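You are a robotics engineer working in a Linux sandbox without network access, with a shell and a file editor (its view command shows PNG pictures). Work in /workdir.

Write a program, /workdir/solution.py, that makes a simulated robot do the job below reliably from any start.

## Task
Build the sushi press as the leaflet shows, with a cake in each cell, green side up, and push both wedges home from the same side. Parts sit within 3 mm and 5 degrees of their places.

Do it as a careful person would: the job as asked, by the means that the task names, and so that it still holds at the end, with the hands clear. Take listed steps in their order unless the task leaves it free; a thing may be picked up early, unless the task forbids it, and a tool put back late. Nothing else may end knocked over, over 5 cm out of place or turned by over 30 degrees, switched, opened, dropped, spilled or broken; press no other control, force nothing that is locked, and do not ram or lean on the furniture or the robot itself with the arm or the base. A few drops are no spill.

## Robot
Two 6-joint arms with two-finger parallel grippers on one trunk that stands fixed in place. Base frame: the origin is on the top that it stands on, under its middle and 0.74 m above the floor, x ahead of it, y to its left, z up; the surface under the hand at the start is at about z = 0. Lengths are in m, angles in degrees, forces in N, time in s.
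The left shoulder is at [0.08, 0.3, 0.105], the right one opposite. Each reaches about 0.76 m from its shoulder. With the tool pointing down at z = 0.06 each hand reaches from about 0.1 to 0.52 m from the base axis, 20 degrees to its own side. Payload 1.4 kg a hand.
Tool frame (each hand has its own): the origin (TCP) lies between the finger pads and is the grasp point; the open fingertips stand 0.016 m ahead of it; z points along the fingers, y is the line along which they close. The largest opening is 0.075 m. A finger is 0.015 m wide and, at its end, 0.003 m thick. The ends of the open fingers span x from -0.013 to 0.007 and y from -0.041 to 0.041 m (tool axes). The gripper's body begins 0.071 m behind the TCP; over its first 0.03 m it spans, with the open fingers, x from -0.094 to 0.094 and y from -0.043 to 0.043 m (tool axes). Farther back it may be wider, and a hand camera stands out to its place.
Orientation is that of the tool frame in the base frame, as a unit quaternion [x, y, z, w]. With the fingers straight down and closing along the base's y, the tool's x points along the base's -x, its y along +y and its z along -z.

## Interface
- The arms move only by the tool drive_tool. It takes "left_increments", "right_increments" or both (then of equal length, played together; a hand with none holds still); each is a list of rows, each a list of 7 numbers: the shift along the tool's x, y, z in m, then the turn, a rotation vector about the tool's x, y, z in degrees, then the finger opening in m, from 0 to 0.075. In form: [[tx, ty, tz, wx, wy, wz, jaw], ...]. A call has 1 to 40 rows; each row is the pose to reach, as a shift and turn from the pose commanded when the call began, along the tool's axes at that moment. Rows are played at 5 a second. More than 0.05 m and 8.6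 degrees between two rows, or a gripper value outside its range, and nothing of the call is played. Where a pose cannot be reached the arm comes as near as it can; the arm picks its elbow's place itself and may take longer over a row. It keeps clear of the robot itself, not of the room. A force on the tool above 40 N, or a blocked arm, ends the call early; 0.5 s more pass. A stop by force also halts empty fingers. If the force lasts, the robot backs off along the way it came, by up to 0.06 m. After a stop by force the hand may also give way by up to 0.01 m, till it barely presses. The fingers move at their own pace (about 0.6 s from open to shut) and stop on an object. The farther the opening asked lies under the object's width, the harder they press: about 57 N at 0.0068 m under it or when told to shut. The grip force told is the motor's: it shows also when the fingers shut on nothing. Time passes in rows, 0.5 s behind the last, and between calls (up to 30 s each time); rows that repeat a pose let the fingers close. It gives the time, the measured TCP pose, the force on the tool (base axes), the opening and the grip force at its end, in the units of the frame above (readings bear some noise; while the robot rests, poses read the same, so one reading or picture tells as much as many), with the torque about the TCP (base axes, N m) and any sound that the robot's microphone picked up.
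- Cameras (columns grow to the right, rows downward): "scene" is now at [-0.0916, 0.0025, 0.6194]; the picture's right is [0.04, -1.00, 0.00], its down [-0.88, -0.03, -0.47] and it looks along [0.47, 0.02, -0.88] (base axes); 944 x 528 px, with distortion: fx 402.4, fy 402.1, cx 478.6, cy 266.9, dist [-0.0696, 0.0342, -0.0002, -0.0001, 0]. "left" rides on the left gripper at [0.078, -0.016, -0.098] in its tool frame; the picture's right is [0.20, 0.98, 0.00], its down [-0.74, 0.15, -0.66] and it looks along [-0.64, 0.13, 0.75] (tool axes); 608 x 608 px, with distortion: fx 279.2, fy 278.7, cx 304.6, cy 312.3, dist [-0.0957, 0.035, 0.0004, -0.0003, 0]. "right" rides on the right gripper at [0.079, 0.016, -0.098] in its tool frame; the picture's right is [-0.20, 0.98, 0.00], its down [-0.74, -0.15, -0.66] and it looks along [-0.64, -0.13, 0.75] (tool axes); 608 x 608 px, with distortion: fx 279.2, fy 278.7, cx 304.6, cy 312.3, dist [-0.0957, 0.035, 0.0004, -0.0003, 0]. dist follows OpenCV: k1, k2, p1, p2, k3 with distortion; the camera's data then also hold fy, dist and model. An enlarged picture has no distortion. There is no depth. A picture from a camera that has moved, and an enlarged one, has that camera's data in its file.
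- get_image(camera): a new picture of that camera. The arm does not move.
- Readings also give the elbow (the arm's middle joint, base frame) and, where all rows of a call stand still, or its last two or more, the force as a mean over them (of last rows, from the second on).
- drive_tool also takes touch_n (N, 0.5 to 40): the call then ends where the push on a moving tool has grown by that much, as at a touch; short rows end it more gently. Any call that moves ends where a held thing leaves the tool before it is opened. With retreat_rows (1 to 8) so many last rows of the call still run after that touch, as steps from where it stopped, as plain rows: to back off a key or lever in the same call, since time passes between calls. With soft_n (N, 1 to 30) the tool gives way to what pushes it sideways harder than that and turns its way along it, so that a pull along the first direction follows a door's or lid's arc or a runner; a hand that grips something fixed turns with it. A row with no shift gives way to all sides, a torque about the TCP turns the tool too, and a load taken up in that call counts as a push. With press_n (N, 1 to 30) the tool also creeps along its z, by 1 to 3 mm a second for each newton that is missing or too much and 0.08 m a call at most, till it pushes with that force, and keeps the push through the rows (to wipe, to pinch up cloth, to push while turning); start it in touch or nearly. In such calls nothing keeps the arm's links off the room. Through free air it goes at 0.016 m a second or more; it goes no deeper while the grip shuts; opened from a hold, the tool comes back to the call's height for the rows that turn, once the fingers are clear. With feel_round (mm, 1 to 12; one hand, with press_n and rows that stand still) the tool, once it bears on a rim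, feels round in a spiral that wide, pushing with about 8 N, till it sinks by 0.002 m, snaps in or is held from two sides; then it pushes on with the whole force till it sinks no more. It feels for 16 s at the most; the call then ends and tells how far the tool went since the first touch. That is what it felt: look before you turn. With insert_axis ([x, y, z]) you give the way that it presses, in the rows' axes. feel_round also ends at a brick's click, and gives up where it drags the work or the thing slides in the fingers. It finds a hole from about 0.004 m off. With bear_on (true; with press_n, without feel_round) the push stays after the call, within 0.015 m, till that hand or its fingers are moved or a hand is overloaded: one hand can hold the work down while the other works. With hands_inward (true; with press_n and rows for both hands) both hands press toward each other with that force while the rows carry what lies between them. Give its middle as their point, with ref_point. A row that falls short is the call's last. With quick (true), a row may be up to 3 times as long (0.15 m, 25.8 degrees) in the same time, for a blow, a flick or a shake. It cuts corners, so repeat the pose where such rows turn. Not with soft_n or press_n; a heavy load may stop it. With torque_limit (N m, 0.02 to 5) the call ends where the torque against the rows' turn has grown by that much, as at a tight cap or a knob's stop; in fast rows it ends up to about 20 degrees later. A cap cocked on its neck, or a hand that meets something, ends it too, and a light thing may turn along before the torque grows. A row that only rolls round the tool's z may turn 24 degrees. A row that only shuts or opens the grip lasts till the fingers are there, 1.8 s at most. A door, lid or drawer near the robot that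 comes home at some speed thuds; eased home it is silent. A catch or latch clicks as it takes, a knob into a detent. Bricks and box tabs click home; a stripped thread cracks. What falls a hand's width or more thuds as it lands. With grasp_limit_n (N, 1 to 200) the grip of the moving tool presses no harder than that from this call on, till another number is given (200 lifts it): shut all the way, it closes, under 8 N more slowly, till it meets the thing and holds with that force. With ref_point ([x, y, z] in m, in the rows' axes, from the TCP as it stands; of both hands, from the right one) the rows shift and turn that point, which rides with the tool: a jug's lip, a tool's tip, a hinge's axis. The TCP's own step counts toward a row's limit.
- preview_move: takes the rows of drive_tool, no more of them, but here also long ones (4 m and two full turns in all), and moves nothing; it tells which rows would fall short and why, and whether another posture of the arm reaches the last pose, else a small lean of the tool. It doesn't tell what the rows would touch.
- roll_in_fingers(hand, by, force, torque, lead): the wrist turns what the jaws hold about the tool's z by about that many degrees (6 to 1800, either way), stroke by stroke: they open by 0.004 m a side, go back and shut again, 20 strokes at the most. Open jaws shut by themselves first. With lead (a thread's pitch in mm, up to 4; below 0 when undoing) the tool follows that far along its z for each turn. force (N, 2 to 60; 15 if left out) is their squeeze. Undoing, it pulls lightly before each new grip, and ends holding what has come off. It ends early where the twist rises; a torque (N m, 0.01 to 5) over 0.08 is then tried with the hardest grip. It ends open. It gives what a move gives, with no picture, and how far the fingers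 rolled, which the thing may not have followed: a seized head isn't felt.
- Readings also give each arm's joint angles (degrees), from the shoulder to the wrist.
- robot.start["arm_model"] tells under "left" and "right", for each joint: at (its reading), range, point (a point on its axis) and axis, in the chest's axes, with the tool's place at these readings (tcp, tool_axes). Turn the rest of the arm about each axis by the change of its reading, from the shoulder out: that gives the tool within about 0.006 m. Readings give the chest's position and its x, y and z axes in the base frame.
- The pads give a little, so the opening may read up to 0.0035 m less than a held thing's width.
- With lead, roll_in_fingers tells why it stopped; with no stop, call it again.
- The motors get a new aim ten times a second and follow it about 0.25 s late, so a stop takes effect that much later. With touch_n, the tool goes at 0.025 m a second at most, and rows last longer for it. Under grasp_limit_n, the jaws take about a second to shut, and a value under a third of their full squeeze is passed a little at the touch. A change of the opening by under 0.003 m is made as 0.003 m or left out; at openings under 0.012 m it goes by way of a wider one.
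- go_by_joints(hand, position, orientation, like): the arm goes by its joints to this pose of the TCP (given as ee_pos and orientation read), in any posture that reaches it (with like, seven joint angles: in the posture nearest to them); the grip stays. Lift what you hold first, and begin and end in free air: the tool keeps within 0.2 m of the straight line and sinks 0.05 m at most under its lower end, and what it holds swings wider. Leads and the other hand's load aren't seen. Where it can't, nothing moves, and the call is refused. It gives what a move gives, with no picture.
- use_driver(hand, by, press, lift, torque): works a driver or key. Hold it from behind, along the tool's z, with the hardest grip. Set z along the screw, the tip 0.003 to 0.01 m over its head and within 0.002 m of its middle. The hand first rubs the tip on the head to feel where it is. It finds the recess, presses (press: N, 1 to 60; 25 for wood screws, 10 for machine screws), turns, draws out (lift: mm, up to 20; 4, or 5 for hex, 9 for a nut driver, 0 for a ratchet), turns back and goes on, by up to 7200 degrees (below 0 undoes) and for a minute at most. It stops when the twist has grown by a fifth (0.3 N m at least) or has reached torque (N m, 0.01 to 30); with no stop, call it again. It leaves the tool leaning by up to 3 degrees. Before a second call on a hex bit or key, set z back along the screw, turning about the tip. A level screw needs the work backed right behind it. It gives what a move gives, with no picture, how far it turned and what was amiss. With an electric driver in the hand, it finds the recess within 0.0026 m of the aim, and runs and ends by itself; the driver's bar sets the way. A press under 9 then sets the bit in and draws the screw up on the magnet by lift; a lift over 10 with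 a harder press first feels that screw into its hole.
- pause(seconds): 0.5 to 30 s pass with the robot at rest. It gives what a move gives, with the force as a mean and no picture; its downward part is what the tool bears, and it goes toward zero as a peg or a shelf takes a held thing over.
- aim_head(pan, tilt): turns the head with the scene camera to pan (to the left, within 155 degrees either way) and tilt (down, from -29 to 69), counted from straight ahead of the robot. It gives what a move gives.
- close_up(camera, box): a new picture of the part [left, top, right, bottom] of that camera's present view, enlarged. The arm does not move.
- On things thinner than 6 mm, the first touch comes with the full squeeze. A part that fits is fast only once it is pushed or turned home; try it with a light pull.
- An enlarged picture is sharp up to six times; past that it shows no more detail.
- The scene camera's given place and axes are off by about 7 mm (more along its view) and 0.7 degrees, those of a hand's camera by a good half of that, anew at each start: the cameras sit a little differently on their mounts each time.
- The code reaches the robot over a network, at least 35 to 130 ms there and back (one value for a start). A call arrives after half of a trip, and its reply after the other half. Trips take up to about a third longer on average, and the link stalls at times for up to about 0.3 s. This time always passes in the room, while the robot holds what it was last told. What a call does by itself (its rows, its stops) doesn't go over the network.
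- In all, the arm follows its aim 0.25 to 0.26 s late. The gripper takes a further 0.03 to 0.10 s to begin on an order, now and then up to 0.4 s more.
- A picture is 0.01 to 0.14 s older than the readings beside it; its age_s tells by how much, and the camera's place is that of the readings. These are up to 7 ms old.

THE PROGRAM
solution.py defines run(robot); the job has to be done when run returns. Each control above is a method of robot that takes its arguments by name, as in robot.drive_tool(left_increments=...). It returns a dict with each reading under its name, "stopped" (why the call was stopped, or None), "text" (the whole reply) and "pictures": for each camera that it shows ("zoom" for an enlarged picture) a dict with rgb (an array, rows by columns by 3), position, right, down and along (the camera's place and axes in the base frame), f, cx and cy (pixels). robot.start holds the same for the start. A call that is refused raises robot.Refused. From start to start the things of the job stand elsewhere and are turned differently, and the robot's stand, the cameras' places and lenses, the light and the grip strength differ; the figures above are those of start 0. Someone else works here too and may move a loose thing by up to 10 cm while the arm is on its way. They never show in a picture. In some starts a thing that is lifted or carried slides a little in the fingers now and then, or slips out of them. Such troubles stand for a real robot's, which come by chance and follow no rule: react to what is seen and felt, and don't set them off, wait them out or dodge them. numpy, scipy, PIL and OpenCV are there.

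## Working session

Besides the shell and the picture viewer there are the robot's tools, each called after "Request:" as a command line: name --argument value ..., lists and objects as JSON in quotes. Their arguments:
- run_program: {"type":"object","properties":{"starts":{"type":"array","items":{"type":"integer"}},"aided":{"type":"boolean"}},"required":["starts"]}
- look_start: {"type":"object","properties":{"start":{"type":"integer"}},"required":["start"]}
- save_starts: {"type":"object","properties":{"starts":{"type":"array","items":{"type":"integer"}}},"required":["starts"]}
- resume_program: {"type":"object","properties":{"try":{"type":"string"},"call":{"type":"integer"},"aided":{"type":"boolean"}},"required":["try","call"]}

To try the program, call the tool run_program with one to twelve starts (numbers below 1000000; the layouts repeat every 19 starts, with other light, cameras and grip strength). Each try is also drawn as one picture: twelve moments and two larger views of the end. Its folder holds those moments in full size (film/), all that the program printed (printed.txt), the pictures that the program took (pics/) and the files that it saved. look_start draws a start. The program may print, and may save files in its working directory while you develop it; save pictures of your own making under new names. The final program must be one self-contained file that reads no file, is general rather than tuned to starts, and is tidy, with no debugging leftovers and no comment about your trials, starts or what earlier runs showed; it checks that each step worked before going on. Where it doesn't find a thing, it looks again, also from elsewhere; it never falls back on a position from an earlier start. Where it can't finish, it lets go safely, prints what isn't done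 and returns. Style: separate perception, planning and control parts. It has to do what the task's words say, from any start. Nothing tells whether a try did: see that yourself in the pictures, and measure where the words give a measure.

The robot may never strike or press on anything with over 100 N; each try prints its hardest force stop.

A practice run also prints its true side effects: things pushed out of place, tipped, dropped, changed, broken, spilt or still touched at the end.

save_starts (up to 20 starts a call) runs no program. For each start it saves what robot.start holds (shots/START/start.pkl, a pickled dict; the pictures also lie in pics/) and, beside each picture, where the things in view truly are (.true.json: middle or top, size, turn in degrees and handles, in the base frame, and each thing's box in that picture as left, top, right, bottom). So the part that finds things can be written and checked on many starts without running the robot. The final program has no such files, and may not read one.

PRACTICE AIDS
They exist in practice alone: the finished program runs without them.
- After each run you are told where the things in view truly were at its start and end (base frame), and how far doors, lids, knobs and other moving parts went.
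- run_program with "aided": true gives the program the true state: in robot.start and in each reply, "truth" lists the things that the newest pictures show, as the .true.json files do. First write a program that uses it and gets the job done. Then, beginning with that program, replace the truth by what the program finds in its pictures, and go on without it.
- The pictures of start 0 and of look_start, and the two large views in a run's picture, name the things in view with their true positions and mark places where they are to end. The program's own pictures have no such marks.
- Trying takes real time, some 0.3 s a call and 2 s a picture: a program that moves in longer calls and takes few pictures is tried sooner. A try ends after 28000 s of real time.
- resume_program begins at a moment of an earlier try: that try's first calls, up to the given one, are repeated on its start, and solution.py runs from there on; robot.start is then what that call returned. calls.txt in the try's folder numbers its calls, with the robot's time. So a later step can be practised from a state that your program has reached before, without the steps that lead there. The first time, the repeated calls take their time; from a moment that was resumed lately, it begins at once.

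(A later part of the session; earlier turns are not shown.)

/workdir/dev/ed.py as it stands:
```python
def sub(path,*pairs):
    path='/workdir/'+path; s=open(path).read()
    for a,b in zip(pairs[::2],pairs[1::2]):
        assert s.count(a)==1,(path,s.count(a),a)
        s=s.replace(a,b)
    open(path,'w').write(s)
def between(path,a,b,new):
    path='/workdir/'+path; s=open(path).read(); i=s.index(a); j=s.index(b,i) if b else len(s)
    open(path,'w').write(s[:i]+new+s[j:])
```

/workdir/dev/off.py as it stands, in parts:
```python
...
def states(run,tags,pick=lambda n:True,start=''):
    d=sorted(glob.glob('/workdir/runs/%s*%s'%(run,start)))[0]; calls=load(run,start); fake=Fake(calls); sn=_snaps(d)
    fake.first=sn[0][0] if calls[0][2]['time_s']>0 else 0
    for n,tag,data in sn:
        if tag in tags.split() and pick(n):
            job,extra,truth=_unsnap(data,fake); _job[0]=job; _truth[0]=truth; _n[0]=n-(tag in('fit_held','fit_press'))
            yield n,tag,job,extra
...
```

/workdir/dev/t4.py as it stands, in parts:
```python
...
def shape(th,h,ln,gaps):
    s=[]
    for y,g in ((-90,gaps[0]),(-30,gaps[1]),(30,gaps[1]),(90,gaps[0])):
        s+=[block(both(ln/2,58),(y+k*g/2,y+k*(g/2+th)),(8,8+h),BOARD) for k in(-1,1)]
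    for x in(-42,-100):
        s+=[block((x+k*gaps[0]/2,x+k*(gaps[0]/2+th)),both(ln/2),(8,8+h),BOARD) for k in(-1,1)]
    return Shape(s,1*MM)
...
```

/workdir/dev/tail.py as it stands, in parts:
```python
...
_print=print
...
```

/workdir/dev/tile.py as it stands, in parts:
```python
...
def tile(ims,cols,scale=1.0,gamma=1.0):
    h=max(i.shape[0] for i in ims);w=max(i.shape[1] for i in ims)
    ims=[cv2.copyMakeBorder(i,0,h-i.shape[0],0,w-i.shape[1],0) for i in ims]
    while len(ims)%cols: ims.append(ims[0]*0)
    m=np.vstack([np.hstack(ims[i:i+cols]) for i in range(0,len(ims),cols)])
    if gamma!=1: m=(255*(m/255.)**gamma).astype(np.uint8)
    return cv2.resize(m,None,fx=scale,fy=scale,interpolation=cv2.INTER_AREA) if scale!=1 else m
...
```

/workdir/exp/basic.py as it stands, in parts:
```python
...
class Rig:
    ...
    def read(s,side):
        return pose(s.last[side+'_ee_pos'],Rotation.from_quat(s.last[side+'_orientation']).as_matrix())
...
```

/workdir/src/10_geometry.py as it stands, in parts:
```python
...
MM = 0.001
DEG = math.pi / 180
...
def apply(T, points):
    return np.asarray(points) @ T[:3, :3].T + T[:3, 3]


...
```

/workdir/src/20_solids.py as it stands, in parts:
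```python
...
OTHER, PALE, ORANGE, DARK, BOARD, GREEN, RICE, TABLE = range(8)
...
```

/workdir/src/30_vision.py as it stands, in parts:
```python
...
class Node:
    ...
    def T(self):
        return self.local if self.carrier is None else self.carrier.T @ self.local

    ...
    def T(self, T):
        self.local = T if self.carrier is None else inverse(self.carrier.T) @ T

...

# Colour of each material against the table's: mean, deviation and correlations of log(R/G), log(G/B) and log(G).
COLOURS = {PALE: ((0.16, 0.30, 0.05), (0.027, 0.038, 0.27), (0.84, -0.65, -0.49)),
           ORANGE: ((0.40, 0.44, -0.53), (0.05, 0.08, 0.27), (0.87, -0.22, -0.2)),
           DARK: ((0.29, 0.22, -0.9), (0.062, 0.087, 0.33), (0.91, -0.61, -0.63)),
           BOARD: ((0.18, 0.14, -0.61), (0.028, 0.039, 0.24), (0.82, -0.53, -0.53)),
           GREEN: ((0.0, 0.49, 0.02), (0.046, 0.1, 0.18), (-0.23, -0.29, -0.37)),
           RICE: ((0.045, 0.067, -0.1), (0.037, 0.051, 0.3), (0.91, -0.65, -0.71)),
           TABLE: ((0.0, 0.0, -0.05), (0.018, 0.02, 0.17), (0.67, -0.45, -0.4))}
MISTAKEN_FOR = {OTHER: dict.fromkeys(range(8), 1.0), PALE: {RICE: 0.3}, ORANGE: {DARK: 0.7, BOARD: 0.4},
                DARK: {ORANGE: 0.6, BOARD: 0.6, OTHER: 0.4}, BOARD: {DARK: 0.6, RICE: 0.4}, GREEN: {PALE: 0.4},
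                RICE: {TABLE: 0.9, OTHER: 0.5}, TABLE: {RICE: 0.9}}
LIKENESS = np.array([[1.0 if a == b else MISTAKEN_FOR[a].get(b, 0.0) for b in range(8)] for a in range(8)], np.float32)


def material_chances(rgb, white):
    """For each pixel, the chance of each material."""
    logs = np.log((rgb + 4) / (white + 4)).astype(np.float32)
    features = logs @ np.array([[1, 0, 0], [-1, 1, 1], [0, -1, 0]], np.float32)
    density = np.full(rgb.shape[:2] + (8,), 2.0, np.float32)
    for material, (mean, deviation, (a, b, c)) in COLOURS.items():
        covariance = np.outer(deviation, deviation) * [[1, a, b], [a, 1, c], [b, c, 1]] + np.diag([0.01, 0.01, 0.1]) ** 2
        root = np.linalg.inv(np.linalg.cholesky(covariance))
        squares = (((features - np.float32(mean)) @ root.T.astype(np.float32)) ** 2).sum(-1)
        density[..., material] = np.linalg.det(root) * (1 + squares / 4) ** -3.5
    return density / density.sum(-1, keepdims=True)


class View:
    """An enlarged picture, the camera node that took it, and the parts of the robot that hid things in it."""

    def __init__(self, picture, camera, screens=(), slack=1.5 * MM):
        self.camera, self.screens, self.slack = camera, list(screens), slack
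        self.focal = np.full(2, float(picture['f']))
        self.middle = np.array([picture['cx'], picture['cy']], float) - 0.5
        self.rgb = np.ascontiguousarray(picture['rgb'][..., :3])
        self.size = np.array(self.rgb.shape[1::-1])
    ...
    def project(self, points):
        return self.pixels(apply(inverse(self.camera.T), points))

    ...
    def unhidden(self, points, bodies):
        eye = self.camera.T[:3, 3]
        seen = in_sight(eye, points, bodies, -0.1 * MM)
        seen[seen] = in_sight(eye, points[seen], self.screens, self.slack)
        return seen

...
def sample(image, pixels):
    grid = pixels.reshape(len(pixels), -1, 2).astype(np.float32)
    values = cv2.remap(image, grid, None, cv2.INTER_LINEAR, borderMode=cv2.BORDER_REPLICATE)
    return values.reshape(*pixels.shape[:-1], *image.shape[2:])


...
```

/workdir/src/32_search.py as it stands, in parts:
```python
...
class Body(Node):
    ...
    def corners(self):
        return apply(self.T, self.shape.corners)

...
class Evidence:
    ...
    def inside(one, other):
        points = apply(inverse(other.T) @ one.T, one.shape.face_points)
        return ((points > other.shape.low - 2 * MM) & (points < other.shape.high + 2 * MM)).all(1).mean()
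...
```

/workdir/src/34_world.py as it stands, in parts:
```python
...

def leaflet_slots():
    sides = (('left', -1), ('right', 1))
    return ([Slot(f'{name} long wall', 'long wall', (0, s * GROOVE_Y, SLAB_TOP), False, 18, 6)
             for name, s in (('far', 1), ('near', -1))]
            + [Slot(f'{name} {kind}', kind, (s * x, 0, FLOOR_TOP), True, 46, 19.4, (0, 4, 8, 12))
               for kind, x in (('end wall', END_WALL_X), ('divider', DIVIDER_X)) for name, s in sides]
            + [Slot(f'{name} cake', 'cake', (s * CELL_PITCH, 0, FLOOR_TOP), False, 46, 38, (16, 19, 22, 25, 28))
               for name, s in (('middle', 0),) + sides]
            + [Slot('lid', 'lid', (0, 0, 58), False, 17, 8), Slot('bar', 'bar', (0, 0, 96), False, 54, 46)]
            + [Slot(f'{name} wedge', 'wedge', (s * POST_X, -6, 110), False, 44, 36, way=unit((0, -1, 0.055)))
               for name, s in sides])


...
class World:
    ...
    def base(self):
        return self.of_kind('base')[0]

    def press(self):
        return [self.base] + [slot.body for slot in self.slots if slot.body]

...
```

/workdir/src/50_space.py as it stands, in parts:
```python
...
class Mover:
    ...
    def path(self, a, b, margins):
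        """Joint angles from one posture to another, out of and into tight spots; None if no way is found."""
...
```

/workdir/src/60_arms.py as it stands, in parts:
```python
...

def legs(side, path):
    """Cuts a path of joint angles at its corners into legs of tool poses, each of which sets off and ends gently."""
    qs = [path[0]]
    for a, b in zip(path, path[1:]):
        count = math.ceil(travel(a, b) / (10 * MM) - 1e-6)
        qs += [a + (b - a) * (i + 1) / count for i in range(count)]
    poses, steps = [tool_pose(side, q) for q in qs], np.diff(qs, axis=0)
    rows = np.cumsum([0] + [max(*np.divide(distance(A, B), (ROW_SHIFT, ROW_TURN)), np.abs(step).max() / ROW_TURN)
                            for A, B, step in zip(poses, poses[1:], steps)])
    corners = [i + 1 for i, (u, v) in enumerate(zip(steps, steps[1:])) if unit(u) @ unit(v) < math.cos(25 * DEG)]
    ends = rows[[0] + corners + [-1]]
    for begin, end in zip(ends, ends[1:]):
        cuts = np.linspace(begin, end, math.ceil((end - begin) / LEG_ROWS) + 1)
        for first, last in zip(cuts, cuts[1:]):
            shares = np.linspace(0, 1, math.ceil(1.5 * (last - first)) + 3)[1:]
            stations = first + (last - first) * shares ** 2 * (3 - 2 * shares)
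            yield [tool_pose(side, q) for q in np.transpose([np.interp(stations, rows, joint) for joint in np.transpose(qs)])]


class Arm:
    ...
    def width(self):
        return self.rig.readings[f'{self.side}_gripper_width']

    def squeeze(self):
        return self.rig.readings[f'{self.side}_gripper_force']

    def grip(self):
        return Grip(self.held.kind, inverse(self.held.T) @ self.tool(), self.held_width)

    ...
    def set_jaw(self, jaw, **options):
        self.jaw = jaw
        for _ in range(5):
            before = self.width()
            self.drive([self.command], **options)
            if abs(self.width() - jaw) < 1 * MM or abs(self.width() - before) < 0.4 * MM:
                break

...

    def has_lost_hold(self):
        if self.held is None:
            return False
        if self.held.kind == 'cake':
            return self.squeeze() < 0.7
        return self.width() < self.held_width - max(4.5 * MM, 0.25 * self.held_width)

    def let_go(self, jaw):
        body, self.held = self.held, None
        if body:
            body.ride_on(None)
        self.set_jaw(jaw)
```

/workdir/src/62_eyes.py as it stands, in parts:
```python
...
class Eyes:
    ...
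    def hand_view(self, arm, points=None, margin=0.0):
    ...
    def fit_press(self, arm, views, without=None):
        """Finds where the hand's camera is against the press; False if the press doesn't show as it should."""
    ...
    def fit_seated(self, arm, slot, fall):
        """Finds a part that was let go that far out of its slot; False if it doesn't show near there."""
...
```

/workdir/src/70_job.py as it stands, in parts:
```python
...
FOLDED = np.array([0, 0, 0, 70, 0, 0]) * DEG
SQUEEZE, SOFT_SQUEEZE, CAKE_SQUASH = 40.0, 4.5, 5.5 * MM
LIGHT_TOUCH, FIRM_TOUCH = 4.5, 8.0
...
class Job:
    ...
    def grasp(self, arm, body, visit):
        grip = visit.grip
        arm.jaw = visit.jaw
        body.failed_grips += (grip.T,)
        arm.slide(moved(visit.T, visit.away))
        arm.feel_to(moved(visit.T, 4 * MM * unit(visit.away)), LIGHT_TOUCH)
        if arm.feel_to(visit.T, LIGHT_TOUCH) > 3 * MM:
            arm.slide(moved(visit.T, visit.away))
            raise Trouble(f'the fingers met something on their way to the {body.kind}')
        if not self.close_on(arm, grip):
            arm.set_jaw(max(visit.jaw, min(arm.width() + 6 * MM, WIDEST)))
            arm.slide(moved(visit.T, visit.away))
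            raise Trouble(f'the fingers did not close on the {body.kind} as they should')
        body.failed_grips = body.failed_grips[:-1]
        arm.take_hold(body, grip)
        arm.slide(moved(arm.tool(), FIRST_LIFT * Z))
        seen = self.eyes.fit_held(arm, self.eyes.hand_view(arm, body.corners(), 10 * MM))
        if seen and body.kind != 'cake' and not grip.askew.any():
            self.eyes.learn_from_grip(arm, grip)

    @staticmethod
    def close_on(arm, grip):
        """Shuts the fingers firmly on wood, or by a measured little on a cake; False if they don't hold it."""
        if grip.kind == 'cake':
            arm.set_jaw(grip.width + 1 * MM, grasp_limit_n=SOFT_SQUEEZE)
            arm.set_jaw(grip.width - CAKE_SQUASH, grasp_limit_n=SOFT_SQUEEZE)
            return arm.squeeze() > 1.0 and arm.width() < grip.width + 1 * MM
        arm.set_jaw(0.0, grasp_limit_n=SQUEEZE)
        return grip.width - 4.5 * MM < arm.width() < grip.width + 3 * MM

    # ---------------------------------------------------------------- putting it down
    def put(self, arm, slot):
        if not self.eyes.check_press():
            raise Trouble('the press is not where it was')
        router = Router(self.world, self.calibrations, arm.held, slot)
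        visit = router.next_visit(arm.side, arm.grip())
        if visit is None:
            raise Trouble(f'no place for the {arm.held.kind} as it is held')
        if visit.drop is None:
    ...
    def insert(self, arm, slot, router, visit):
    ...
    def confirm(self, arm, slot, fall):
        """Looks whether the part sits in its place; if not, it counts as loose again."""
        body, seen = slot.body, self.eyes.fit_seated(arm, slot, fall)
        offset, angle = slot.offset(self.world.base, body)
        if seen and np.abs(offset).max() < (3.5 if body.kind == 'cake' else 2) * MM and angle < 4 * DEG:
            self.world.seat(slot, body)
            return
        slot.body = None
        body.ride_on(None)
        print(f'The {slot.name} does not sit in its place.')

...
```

```bash
cd /workdir && cat > dev/t6.py <<'E'
exec(open('/workdir/dev/off.py').read())
PAL=np.array([(0,0,0),(120,230,255),(0,120,255),(30,30,120),(70,90,120),(0,200,0),(255,255,255),(150,150,150)],np.uint8)
ims=[];ims2=[]
for n,tag,job,ex in states('015','fit_press',lambda n:n in(154,210,228,346)):
    arm=ex[0]; v=job.eyes.hand_view(arm,job.world.base.corners())
    _print(n,job.eyes.whites)
    ims.append(v.rgb[...,::-1]); ims2.append(cv2.resize(PAL[v.chances.argmax(-1)],(608,608),interpolation=0))
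    b=job.world.press()
    for body in b[:2]:
        P=apply(body.T,body.shape.face_points); ok=v.inside(v.project(P))&v.unhidden(P+.0005*body.shape.face_normals@body.T[:3,:3].T,job.world.bodies)
        for m in (PALE,ORANGE):
            k=ok&(body.shape.face_materials==m)
            if k.sum()>3:
                c=sample(v.smooth,v.project(P[k])[:,None])[:,0]; l=np.log(c+4); _print('  ',body.kind,m,k.sum(),np.percentile(c,[10,50,90],axis=0).round().tolist(),np.median(l[:,0]-l[:,1]).round(2),np.median(l[:,1]-l[:,2]).round(2))
cv2.imwrite('/workdir/dev/a.png',tile(ims+ims2,4,.5))
E
python3 dev/t6.py
```

```text
154 {'scene': [array([150.4, 143.1, 136.6], dtype=float32)], 'left': [array([171.2, 163.6, 159.1], dtype=float32), array([153.6, 144.6, 138.2], dtype=float32)]}
   base 1 14 [[134.0, 92.0, 58.0], [180.0, 140.0, 90.0], [237.0, 188.0, 126.0]] 0.26 0.42
   base 2 17 [[114.0, 73.0, 41.0], [140.0, 88.0, 56.0], [178.0, 108.0, 71.0]] 0.44 0.46
   long wall 1 101 [[131.0, 97.0, 61.0], [217.0, 168.0, 105.0], [255.0, 207.0, 138.0]] 0.26 0.45
210 {'scene': [array([150.4, 143.1, 136.6], dtype=float32)], 'left': [array([171.2, 163.6, 159.1], dtype=float32), array([153.6, 144.6, 138.2], dtype=float32)], 'right': [array([191. , 180. , 169.3], dtype=float32), array([184.5, 172.3, 160.7], dtype=float32), array([163.9, 151.5, 141.2], dtype=float32)]}
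   base 1 32 [[90.0, 57.0, 26.0], [146.0, 103.0, 65.0], [254.0, 237.0, 168.0]] 0.33 0.44
   base 2 44 [[136.0, 95.0, 56.0], [178.0, 129.0, 82.0], [243.0, 169.0, 133.0]] 0.44 0.48
   long wall 1 137 [[114.0, 79.0, 48.0], [214.0, 159.0, 92.0], [254.0, 219.0, 151.0]] 0.31 0.48
228 {'scene': [array([150.4, 143.1, 136.6], dtype=float32)], 'left': [array([171.2, 163.6, 159.1], dtype=float32), array([153.6, 144.6, 138.2], dtype=float32)], 'right': [array([191. , 180. , 169.3], dtype=float32), array([184.5, 172.3, 160.7], dtype=float32), array([163.9, 151.5, 141.2], dtype=float32)]}
   base 1 38 [[118.0, 87.0, 57.0], [213.0, 157.0, 92.0], [255.0, 254.0, 245.0]] 0.29 0.42
   base 2 27 [[82.0, 46.0, 22.0], [182.0, 120.0, 67.0], [255.0, 185.0, 124.0]] 0.46 0.54
   long wall 1 129 [[175.0, 138.0, 90.0], [251.0, 225.0, 150.0], [255.0, 250.0, 183.0]] 0.11 0.4
346 {'scene': [array([150.4, 143.1, 136.6], dtype=float32), array([141.4, 134.9, 127.8], dtype=float32)], 'left': [array([171.2, 163.6, 159.1], dtype=float32), array([153.6, 144.6, 138.2], dtype=float32), array([138.2, 133.7, 129.2], dtype=float32)], 'right': [array([191. , 180. , 169.3], dtype=float32), array([184.5, 172.3, 160.7], dtype=float32), array([163.9, 151.5, 141.2], dtype=float32)]}
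   base 1 6 [[74.0, 47.0, 23.0], [114.0, 81.0, 48.0], [143.0, 103.0, 67.0]] 0.33 0.49
   long wall 1 69 [[94.0, 63.0, 33.0], [171.0, 123.0, 73.0], [254.0, 210.0, 135.0]] 0.34 0.53
```

View /workdir/dev/a.png

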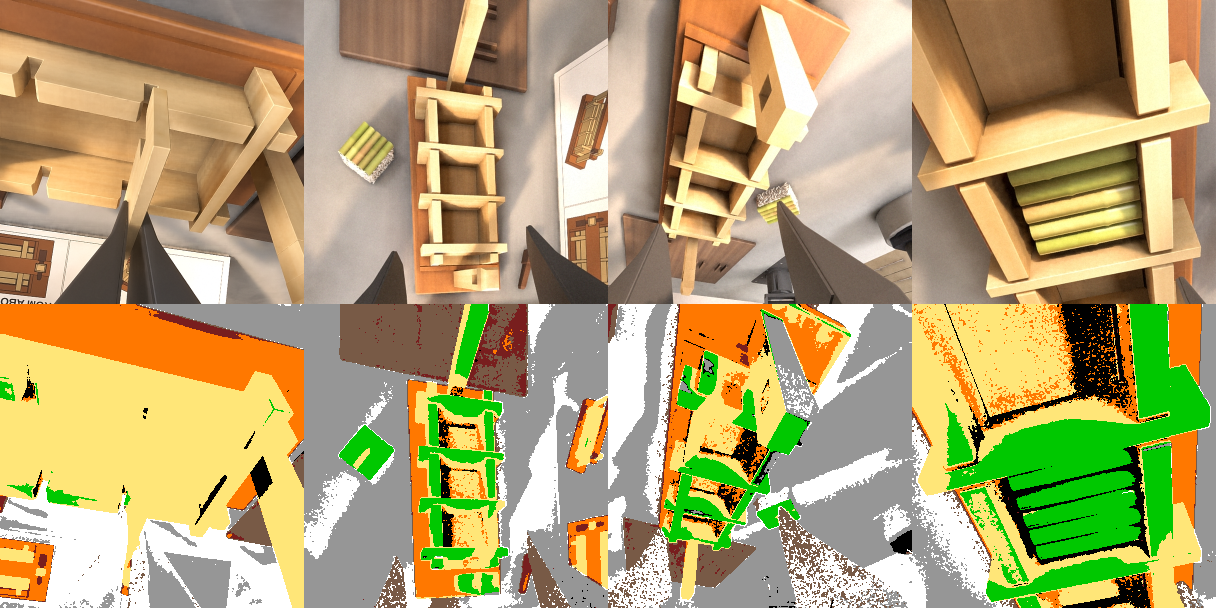

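```bash
cd /workdir && python3 - <<'E'
import sys; sys.path.insert(0,'/workdir/dev')
from ed import *
between('src/30_vision.py',"# Colour of each material","MISTAKEN_FOR =",'''# Colour of each material against the table's: mean, deviation and correlations of log(R/G), log(G/B) and log(G).
# Pale wood looks warmer in the shade of other wood.
COLOURS = ((PALE, 1.0, (0.16, 0.30, 0.05), (0.027, 0.038, 0.27), (0.84, -0.65, -0.49)),
           (PALE, 0.3, (0.26, 0.44, -0.4), (0.04, 0.07, 0.35), (0.8, -0.55, -0.55)),
           (ORANGE, 1.0, (0.40, 0.44, -0.53), (0.05, 0.08, 0.27), (0.87, -0.22, -0.2)),
           (DARK, 1.0, (0.29, 0.22, -0.9), (0.062, 0.087, 0.33), (0.91, -0.61, -0.63)),
           (BOARD, 1.0, (0.18, 0.14, -0.61), (0.028, 0.039, 0.24), (0.82, -0.53, -0.53)),
           (GREEN, 1.0, (0.0, 0.49, 0.02), (0.046, 0.1, 0.18), (-0.23, -0.29, -0.37)),
           (GREEN, 0.2, (0.05, 0.68, -0.6), (0.05, 0.13, 0.35), (0.0, -0.3, -0.4)),
           (RICE, 1.0, (0.045, 0.067, -0.1), (0.037, 0.051, 0.3), (0.91, -0.65, -0.71)),
           (TABLE, 1.0, (0.0, 0.0, -0.05), (0.018, 0.02, 0.17), (0.67, -0.45, -0.4)))
''')
between('src/30_vision.py',"def material_chances","class View:",'''def material_chances(rgb, white):
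    """For each pixel, the chance of each material. An overexposed red or green may be brighter than it reads."""
    logs = np.log((rgb + 4) / (white + 4)).astype(np.float32)
    features = logs @ np.array([[1, 0, 0], [-1, 1, 1], [0, -1, 0]], np.float32)
    clipped = rgb > (246, 246, 999)
    density = np.zeros(rgb.shape[:2] + (8,), np.float32)
    density[..., OTHER] = 2.0
    for material, weight, mean, deviation, (a, b, c) in COLOURS:
        covariance = np.outer(deviation, deviation) * [[1, a, b], [a, 1, c], [b, c, 1]] + np.diag([0.01, 0.01, 0.1]) ** 2
        root = np.linalg.inv(np.linalg.cholesky(covariance))
        errors = features - np.float32(mean)
        errors[clipped] = np.maximum(errors[clipped], -0.8 * np.broadcast_to(np.float32(deviation), errors.shape)[clipped])
        density[..., material] += weight * np.linalg.det(root) * (1 + ((errors @ root.T.astype(np.float32)) ** 2).sum(-1) / 4) ** -3.5
    return density / density.sum(-1, keepdims=True)


''')
s=open('dev/t6.py').read()
s=s[:s.index("    b=job.world.press()")].replace("    _print(n,job.eyes.whites)\n","")+"    job.eyes.fit_press(arm,[v],*[job.world.slots[6].body]*(n==346))\n"+s[s.index("cv2.imwrite"):]
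open('dev/t6.py','w').write(s)
E
python3 dev/t6.py
```

```text
   1  329 #154     press left True 0.70/1089 cam moved [ 0.4  0.3  0.7  0.  -0.1  0. ] mount [-0.3  1.3  1.3] sd [0.5 0.7 0.7]
   3  469 #210     press right True 0.57/2072 cam moved [ 2.   1.7  0.7  0.6 -0.5  0.1] mount [-1.3  2.2  2.1] sd [1.2 1.5 1.8]
   6  525 #228     press right True 0.46/2046 cam moved [0.3 4.5 1.3 0.9 0.1 0.1] mount [-1.   3.2  3. ] sd [1.  1.1 1.2]
   8  777 #346     press right True 0.56/843 cam moved [-0.9 -0.1 -0.5 -0.1 -0.1  0.1] mount [-2.5  5.   1.3] sd [0.8 0.7 0.9]
```

View /workdir/dev/a.png

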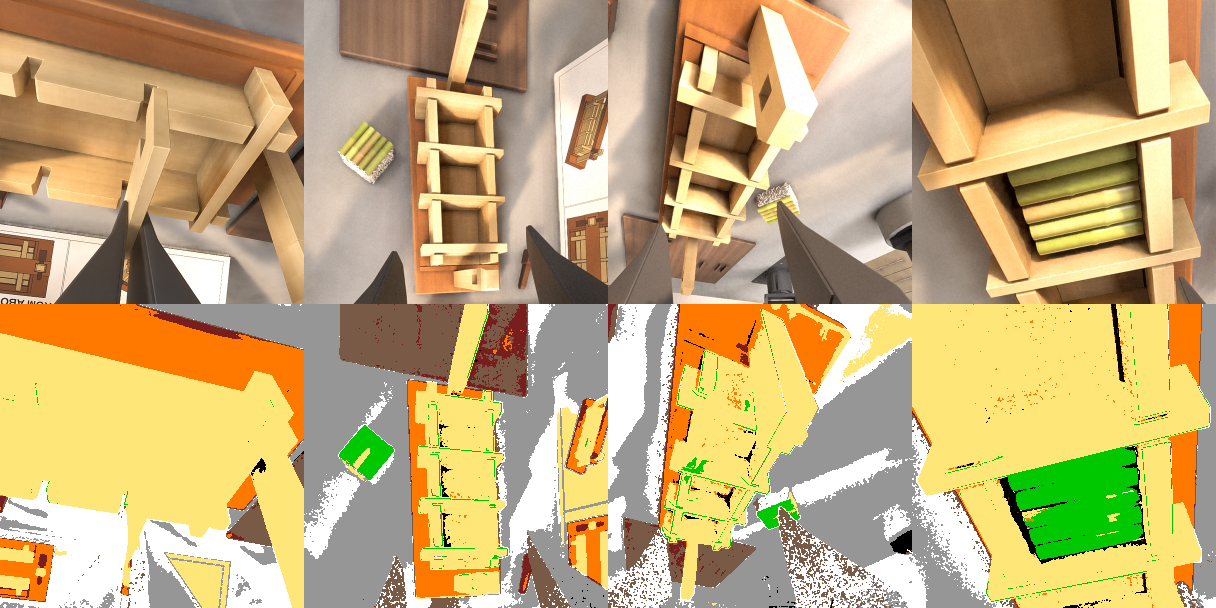

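```bash
cd /workdir && python3 - <<'E'
import sys; sys.path.insert(0,'/workdir/dev')
from ed import *
sub('src/30_vision.py',"clipped = rgb > (246, 246, 999)","clipped = (rgb > (242, 242, 999)) & (rgb[..., 2:] < 228)")
between('src/60_arms.py',"    def has_lost_hold(self):","    def let_go",
'''    def has_lost_hold(self):
        return self.held is not None and self.width() < least_width(self.held.kind, self.held_width)

''')
sub('src/60_arms.py',"""    def squeeze(self):
        return self.rig.readings[f'{self.side}_gripper_force']

""","",
"""def legs(side, path):""",'''def least_width(kind, width):
    """The least opening that the fingers read while they hold a part that wide."""
    return width - (13 * MM if kind == 'cake' else max(3.5 * MM, 0.12 * width))


def legs(side, path):''')
between('src/70_job.py',"    @staticmethod\n    def close_on","    # ---------------------------------------------------------------- putting","")
sub('src/70_job.py',"SQUEEZE, SOFT_SQUEEZE, CAKE_SQUASH = 40.0, 4.5, 5.5 * MM","SQUEEZE, SOFT_SQUEEZE = 40.0, 2.0",
"""        if not self.close_on(arm, grip):
""","""        arm.set_jaw(0.0, grasp_limit_n=SOFT_SQUEEZE if body.kind == 'cake' else SQUEEZE)
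        if not least_width(body.kind, grip.width) < arm.width() < grip.width + 3 * MM:
""",
"""        body, seen = slot.body, self.eyes.fit_seated(arm, slot, fall)
        offset, angle = slot.offset(self.world.base, body)
        if seen and np.abs(offset).max() < (3.5 if body.kind == 'cake' else 2) * MM and angle < 4 * DEG:
""","""        body, seen = slot.body, self.eyes.fit_seated(arm, slot, fall)
        if seen and slot.holds(self.world.base, body):
""")
sub('src/34_world.py',"""

def leaflet_slots():""",'''
    def holds(self, base, body):
        """Whether the body shows in its place, within the play that the press leaves it."""
        offset, angle = self.offset(base, body)
        shifts, degrees = PLAY.get(self.kind, ((2, 2, 2), 4))
        return body.kind == self.kind and (np.abs(offset) < np.multiply(shifts, MM)).all() and angle < degrees * DEG


PLAY = {'cake': ((5, 5.5, 4), 9), 'lid': ((2.5, 2.5, 3), 4), 'bar': ((3, 3, 3), 4), 'wedge': ((3, 8, 3), 8)}


def leaflet_slots():''')
E
rm dev/patch.py; python3 - <<'E'
import pickle
f=open('/workdir/runs/015_start1/snaps.pkl','rb')
E
cat > dev/patch.py <<'E'
pass
E
./mk.sh src/*.py dev/tail.py
```

```text
(no output)
```

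Request:
resume_program --try "015_start1" --call 277 --aided true

```text
start 1: the program ran to its end; ended at 1000 s after 189 calls; force stops 0; side effects: sushi cake0 is still touched; picture: runs/020_start1/film.png
truly, at the start (base frame, m): sushi press base middle [0.325, 0.01, 0.07], turned -90.0 degrees; long mould wall middle [0.22, 0.307, 0.03], turned -92.0 degrees; thick end wall middle [0.415, 0.505, 0.019], turned -35.0 degrees; thin divider middle [0.38, 0.331, 0.027], turned -2.0 degrees; long mould wall middle [0.278, 0.305, 0.03], turned -92.0 degrees; thick end wall middle [0.479, 0.363, 0.024], turned 174.0 degrees; thin divider middle [0.377, 0.271, 0.027], turned -2.0 degrees; knotweed sushi cake middle [0.215, 0.049, 0.015], turned 142.0 degrees; knotweed sushi cake middle [0.088, -0.145, 0.015], turned -53.0 degrees; knotweed sushi cake middle [0.239, -0.373, 0.023], turned -69.0 degrees; pressing lid middle [0.317, -0.224, 0.027], turned 51.0 degrees; cross bar middle [0.206, -0.491, 0.007], turned -162.0 degrees; wedge middle [0.463, -0.3, 0.018], turned -38.0 degrees; wedge middle [0.431, -0.103, 0.01], turned 165.0 degrees; sushi mould board middle [0.32, 0.303, 0.008], turned -92.0 degrees; sushi cake board middle [0.315, -0.292, 0.004], turned -90.0 degrees
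truly, at the end (base frame, m): sushi press base middle [0.325, 0.01, 0.07], turned -90.0 degrees; long mould wall middle [0.358, 0.009, 0.044], turned 90.0 degrees; thick end wall middle [0.324, 0.096, 0.047], turned -180.0 degrees; thin divider middle [0.324, -0.019, 0.047], turned 0.0 degrees; long mould wall middle [0.292, 0.009, 0.044], turned 90.0 degrees; thick end wall middle [0.324, -0.077, 0.047], turned -180.0 degrees; thin divider middle [0.324, 0.037, 0.047], turned 0.0 degrees; knotweed sushi cake middle [-0.043, -0.531, 0.115], turned -117.0 degrees; knotweed sushi cake middle [0.336, 0.008, 0.053], turned -89.0 degrees; knotweed sushi cake middle [0.158, -0.027, 0.015], turned -61.0 degrees; pressing lid middle [0.249, -0.238, 0.027], turned 48.0 degrees; cross bar middle [0.206, -0.491, 0.007], turned -162.0 degrees; wedge middle [0.463, -0.3, 0.018], turned -38.0 degrees; wedge middle [0.431, -0.103, 0.01], turned 165.0 degrees; blue tea bowl middle [-0.023, -0.72, 0.023], turned -90.0 degrees; blue tea bowl middle [0.073, -0.688, 0.023], turned -90.0 degrees
The middle cake does not sit in its place.
middle cake: the cake has slipped from the fingers.
The middle cake stuck 22 mm short of its place.
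The middle cake stuck 18 mm short of its place.
The middle cake stuck 17 mm short of its place.
The middle cake stuck 16 mm short of its place.
middle cake: a pose is beyond the reach of the right arm.
The middle cake stuck 22 mm short of its place.
The middle cake stuck 19 mm short of its place.
The middle cake stuck 19 mm short of its place.
middle cake: a pose is beyond the reach of the right arm.
Not in place: middle cake, left cake, right cake, lid, bar, left wedge, right wedge.
```

```bash
cd /workdir && ls && wc -l src/*.py
```

```text
dev
dev.txt
exp
mk.sh
old
pics
runs
shots
solution.py
src
start0
    96 src/10_geometry.py
   131 src/20_solids.py
    43 src/22_robot_shapes.py
   100 src/24_shapes.py
   395 src/30_vision.py
   209 src/32_search.py
    98 src/34_world.py
   131 src/40_kinematics.py
   194 src/50_space.py
    97 src/52_grips.py
   282 src/54_routes.py
   155 src/60_arms.py
   235 src/62_eyes.py
   284 src/70_job.py
  2450 total
## Control facts (run 009): stiffness ~2.3 N/mm; settle +-0.5 mm; touch_n=4 stops at contact; rows relative to *reading* (stateless). Park q=(+-115,5,5,75,0,0), head (-3,58) sees nearly all.
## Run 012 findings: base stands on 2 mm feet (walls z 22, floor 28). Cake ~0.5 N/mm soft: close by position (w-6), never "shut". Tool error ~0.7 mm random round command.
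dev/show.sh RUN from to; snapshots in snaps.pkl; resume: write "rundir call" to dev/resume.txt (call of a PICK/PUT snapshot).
```

```bash
cd /workdir && cat src/70_job.py
```

```text
# ======================================================================================
# Control: the job
# ======================================================================================
FOLDED = np.array([0, 0, 0, 70, 0, 0]) * DEG
SQUEEZE, SOFT_SQUEEZE = 40.0, 2.0
LIGHT_TOUCH, FIRM_TOUCH = 4.5, 8.0
GROPING = (0, 0, 2.5, -2.5, 5, -5)
MOVES_PER_SLOT = 10


class Job:
    """Builds the press slot by slot, and looks after each step whether it worked."""

    def __init__(self, robot):
        self.rig, self.world = Rig(robot), World()
        self.arms = {side: Arm(self.rig, side) for side in SIDES}
        self.calibrations = {side: arm.calibration for side, arm in self.arms.items()}
        self.eyes = Eyes(self.rig, self.arms, self.world)

    # ---------------------------------------------------------------- getting about
    def mover(self, arm):
        others = [node for other in self.arms.values() if other is not arm for node in other.nodes()]
        return arm.mover(Space(self.world.obstacles(without=arm.held) + others))

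    def travel(self, arm, q):
        margins = (10 * MM, 5 * MM) if arm.calibrated else (24 * MM, 14 * MM)
        path = self.mover(arm).path(arm.q, q, margins)
        if path is None:
            raise Trouble(f'no free way for the {arm.side} arm')
        arm.follow(path)

    def park(self, arm):
        if travel(arm.q, PARKED[arm.side]) > 30 * MM:
            self.travel(arm, PARKED[arm.side])

    def use(self, side):
        """Gets the other arm out of the way and this one ready."""
        arm = self.arms[side]
        for other in self.arms.values():
            if other is not arm:
                self.park(other)
        if not arm.calibrated:
            self.calibrate(arm)
        return arm

    def calibrate(self, arm):
        """Looks at the press from postures that tell most about where the arm truly is."""
        base, good = self.world.base, 0
        arm.set_jaw(WIDEST)
        postures = self.mover(arm).viewpoints(base.T[:3, 3] + 0.04 * Z, (0.2, 0.32), [], 60)
        while good < 5:
            if len(postures) < 8 - good:
                raise Trouble(f'the {arm.side} camera does not make out the press')
            gains = [np.linalg.slogdet(arm.calibration.expected_camera(q)[1])[1] - 2 * travel(arm.q, q) for q in postures]
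            self.travel(arm, postures.pop(int(np.argmax(gains))))
            view = self.eyes.hand_view(arm, base.corners() if good > 1 else None, 10 * MM)
            good += self.eyes.fit_press(arm, [view])
        arm.calibrated = True

    # ---------------------------------------------------------------- finding things
    def prepare(self):
        for arm in self.arms.values():
            arm.follow([arm.q, FOLDED, PARKED[arm.side]])
        pan = self.rig.readings['head pan, tilt'][0]
        for change in (0, 15, -15, 35, -35):
            self.eyes.aim_head(pan + change)
            wide = self.eyes.find_base()
            if wide:
                self.sweep(self.eyes.survey(wide))
                return
        raise Trouble('the base of the press is not to be seen')

    def survey(self, kind):
        for arm in self.arms.values():
            self.park(arm)
        self.sweep(self.eyes.survey(), kind)

    def sweep(self, wide, needed=None):
        """Searches with the hands' cameras for missing parts where the scene camera could not see; for a needed kind, everywhere."""
        grid = np.stack(np.meshgrid(*[np.arange(*span, 0.02) for span in self.world.zone()], [0.02], indexing='ij'), -1)[:, :, 0]
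        spots = grid.reshape(-1, 3)
        weights = np.where(wide.inside(wide.project(spots), 10) & wide.unhidden(spots, self.world.bodies), 1.0, 8.0)
        weights[(spots[:, 0] < 0.04) | ~in_sight(spots.mean(0) + 100 * Z, spots, self.world.obstacles()[1:], 0.0)] = 0.0
        for _ in range(14):
            urgent = needed and not any(body.kind == needed for body in self.world.loose())
            if not self.world.missing(RESTS) or self.holder() or not (urgent or (weights > 1).sum() > 12):
                return
            target = spots[(ndimage.gaussian_filter(weights.reshape(grid.shape[:2]), 3).ravel() * (weights > 0)).argmax()]
            weights[np.linalg.norm(spots - target, axis=1) < 0.05] = 0.0
            arm = self.use('left' if target[1] > 0 else 'right')
            arm.set_jaw(WIDEST)
            postures = self.mover(arm).viewpoints(target, (0.2, 0.33), self.world.obstacles()[1:], 12)
            if postures:
                self.travel(arm, min(postures, key=lambda q: travel(arm.q, q)))
                view = self.eyes.search_missing(arm)
                near = np.linalg.norm(spots - arm.camera.T[:3, 3], axis=1) < 0.42
                weights[near & view.inside(view.project(spots), 50) & view.unhidden(spots, self.world.bodies)] = 0.0

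    # ---------------------------------------------------------------- taking a part
    def pick(self, slot):
        choice = choose_part(self.world, self.calibrations, slot)
        if choice is None:
            raise Trouble(f'no {slot.kind} can be taken')
        router, visit = choice
        arm, body = self.use(visit.side), router.body
        if arm.jaw < visit.jaw - 1 * MM or arm.jaw > visit.jaw + 1 * MM:
            self.back_off(arm)
            arm.set_jaw(visit.jaw)
        self.travel(arm, arm.calibration.joints(moved(visit.T, visit.away)))
        if not self.eyes.fit_loose(arm, body):
            self.eyes.find_again(arm, body)
            return
        planned, visit = visit, router.take(arm.side, visit.grip, body.T)
        if visit is None or np.greater(distance(visit.T, planned.T), (9 * MM, 12 * DEG)).any():
            return
        self.grasp(arm, body, visit)

    def back_off(self, arm):
        way = self.mover(arm).way_out(arm.q, 20 * MM)
        if way:
            arm.follow(way)

    def grasp(self, arm, body, visit):
        grip = visit.grip
        arm.jaw = visit.jaw
        body.failed_grips += (grip.T,)
        arm.slide(moved(visit.T, visit.away))
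        arm.feel_to(moved(visit.T, 4 * MM * unit(visit.away)), LIGHT_TOUCH)
        if arm.feel_to(visit.T, LIGHT_TOUCH) > 3 * MM:
            arm.slide(moved(visit.T, visit.away))
            raise Trouble(f'the fingers met something on their way to the {body.kind}')
        arm.set_jaw(0.0, grasp_limit_n=SOFT_SQUEEZE if body.kind == 'cake' else SQUEEZE)
        if not least_width(body.kind, grip.width) < arm.width() < grip.width + 3 * MM:
            arm.set_jaw(max(visit.jaw, min(arm.width() + 6 * MM, WIDEST)))
            arm.slide(moved(visit.T, visit.away))
            raise Trouble(f'the fingers did not close on the {body.kind} as they should')
        body.failed_grips = body.failed_grips[:-1]
        arm.take_hold(body, grip)
        arm.slide(moved(arm.tool(), FIRST_LIFT * Z))
        seen = self.eyes.fit_held(arm, self.eyes.hand_view(arm, body.corners(), 10 * MM))
        if seen and body.kind != 'cake' and not grip.askew.any():
            self.eyes.learn_from_grip(arm, grip)

    # ---------------------------------------------------------------- putting it down
    def put(self, arm, slot):
        if not self.eyes.check_press():
            raise Trouble('the press is not where it was')
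        router = Router(self.world, self.calibrations, arm.held, slot)
        visit = router.next_visit(arm.side, arm.grip())
        if visit is None:
            raise Trouble(f'no place for the {arm.held.kind} as it is held')
        if visit.drop is None:
            self.set_down(arm, visit)
        else:
            self.insert(arm, slot, router, visit)

    def carry_to(self, arm, part):
        self.travel(arm, arm.calibration.joints(part @ arm.grip().T))

    def look_at_held(self, arm, *points):
        view = self.eyes.hand_view(arm, np.vstack([arm.held.corners(), *points]), 15 * MM)
        self.eyes.fit_held(arm, view)
        return view

    def release(self, arm, visit):
        arm.let_go(visit.jaw)
        if arm.slide(moved(arm.tool(), visit.away)):
            raise Trouble('the opened hand is caught')

    def set_down(self, arm, visit):
        body = arm.held
        self.carry_to(arm, moved(visit.part, 25 * MM * Z))
        self.look_at_held(arm)
        arm.slide(moved(visit.part, 12 * MM * Z) @ arm.grip().T)
        arm.feel_to(moved(visit.part, -3 * MM * Z) @ arm.grip().T, LIGHT_TOUCH)
        self.release(arm, visit)
        body.T = self.world.ground().resting_prior(body, 1, 1).mean
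        body.rested += (body.T,)

    def insert(self, arm, slot, router, visit):
        body, base = arm.held, self.world.base
        home = inverse(base.T) @ moved(visit.part, -visit.drop * router.way)

        def part_at(out):
            return base.T @ moved(home, out * slot.way)
        self.carry_to(arm, part_at(slot.clear))
        self.align(arm, part_at(slot.clear), part_at(0))
        visit = router.seat(arm.side, arm.grip())
        if visit is None or distance(visit.part, part_at(0))[1] > 1:
            return
        mouth, beyond = slot.entry + 5 * MM, 0.0 if visit.drop else 1.5 * MM
        if slot.clear > mouth + 10 * MM:
            arm.feel_to(part_at(mouth) @ arm.grip().T, LIGHT_TOUCH)
            self.align(arm, part_at(mouth), part_at(0))
        force = LIGHT_TOUCH if body.kind in ('cake', 'wedge') else FIRM_TOUCH
        for attempt, aside in enumerate(GROPING):
            unsure = aside * MM * unit(np.cross(arm.tool()[:3, 1], router.way))
            if attempt:
                arm.slide(part_at(mouth) @ arm.grip().T)
                self.align(arm, moved(part_at(mouth), unsure), part_at(0))
            left = arm.feel_to(moved(part_at(visit.drop - beyond), unsure) @ arm.grip().T, force) - beyond
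            if left < slot.shortfall:
                break
            print(f'The {slot.name} stuck {left / MM:.0f} mm short of its place.')
        else:
            arm.slide(part_at(slot.clear) @ arm.grip().T)
            return
        self.release(arm, visit)
        self.world.seat(slot, body)
        self.confirm(arm, slot, visit.drop)

    def align(self, arm, part, home):
        """Brings the held part to a pose by the press, as the hand's camera sees them both."""
        corners = arm.held.shape.corners
        for _ in range(4):
            view = self.look_at_held(arm, apply(home, corners))
            if not self.eyes.fit_press(arm, [view]) and not self.eyes.fit_press(arm, [self.eyes.hand_view(arm)]):
                raise Trouble('the press does not show where it should')
            error = np.linalg.norm(arm.held.corners() - apply(part, corners), axis=1).max()
            if error > 0.6 * MM:
                arm.feel_to(part @ arm.grip().T, FIRM_TOUCH)
            if error < 2.5 * MM:
                return

    def confirm(self, arm, slot, fall):
        """Looks whether the part sits in its place; if not, it counts as loose again."""
        body, seen = slot.body, self.eyes.fit_seated(arm, slot, fall)
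        if seen and slot.holds(self.world.base, body):
            self.world.seat(slot, body)
            return
        slot.body = None
        body.ride_on(None)
        print(f'The {slot.name} does not sit in its place.')

    # ---------------------------------------------------------------- the whole
    def holder(self):
        return next((arm for arm in self.arms.values() if arm.held), None)

    def recover(self, slot):
        for arm in self.arms.values():
            if arm.has_lost_hold():
                self.world.bodies.remove(arm.held)
                arm.held = None
        self.survey(slot.kind)

    def fill(self, slot):
        troubled = False
        for _ in range(MOVES_PER_SLOT):
            try:
                if troubled or not (self.holder() or any(body.kind == slot.kind for body in self.world.loose())):
                    self.recover(slot)
                troubled = False
                if self.holder():
                    self.put(self.holder(), slot)
                else:
                    self.pick(slot)
            except Trouble as trouble:
                print(f'{slot.name}: {trouble}.')
                troubled = True
            if slot.body:
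                return True
        return False

    def build(self):
        self.prepare()
        for slot in self.world.slots:
            if not slot.body and not self.fill(slot):
                return

    def leave(self):
        for arm in self.arms.values():
            self.park(arm)


def run(robot):
    job = Job(robot)
    try:
        job.build()
        job.leave()
    except Trouble as trouble:
        print(f'Giving up: {trouble}.')
    undone = [slot.name for slot in job.world.slots if not slot.body]
    print('Not in place: ' + ', '.join(undone) + '.' if undone else 'The press is built.')
```

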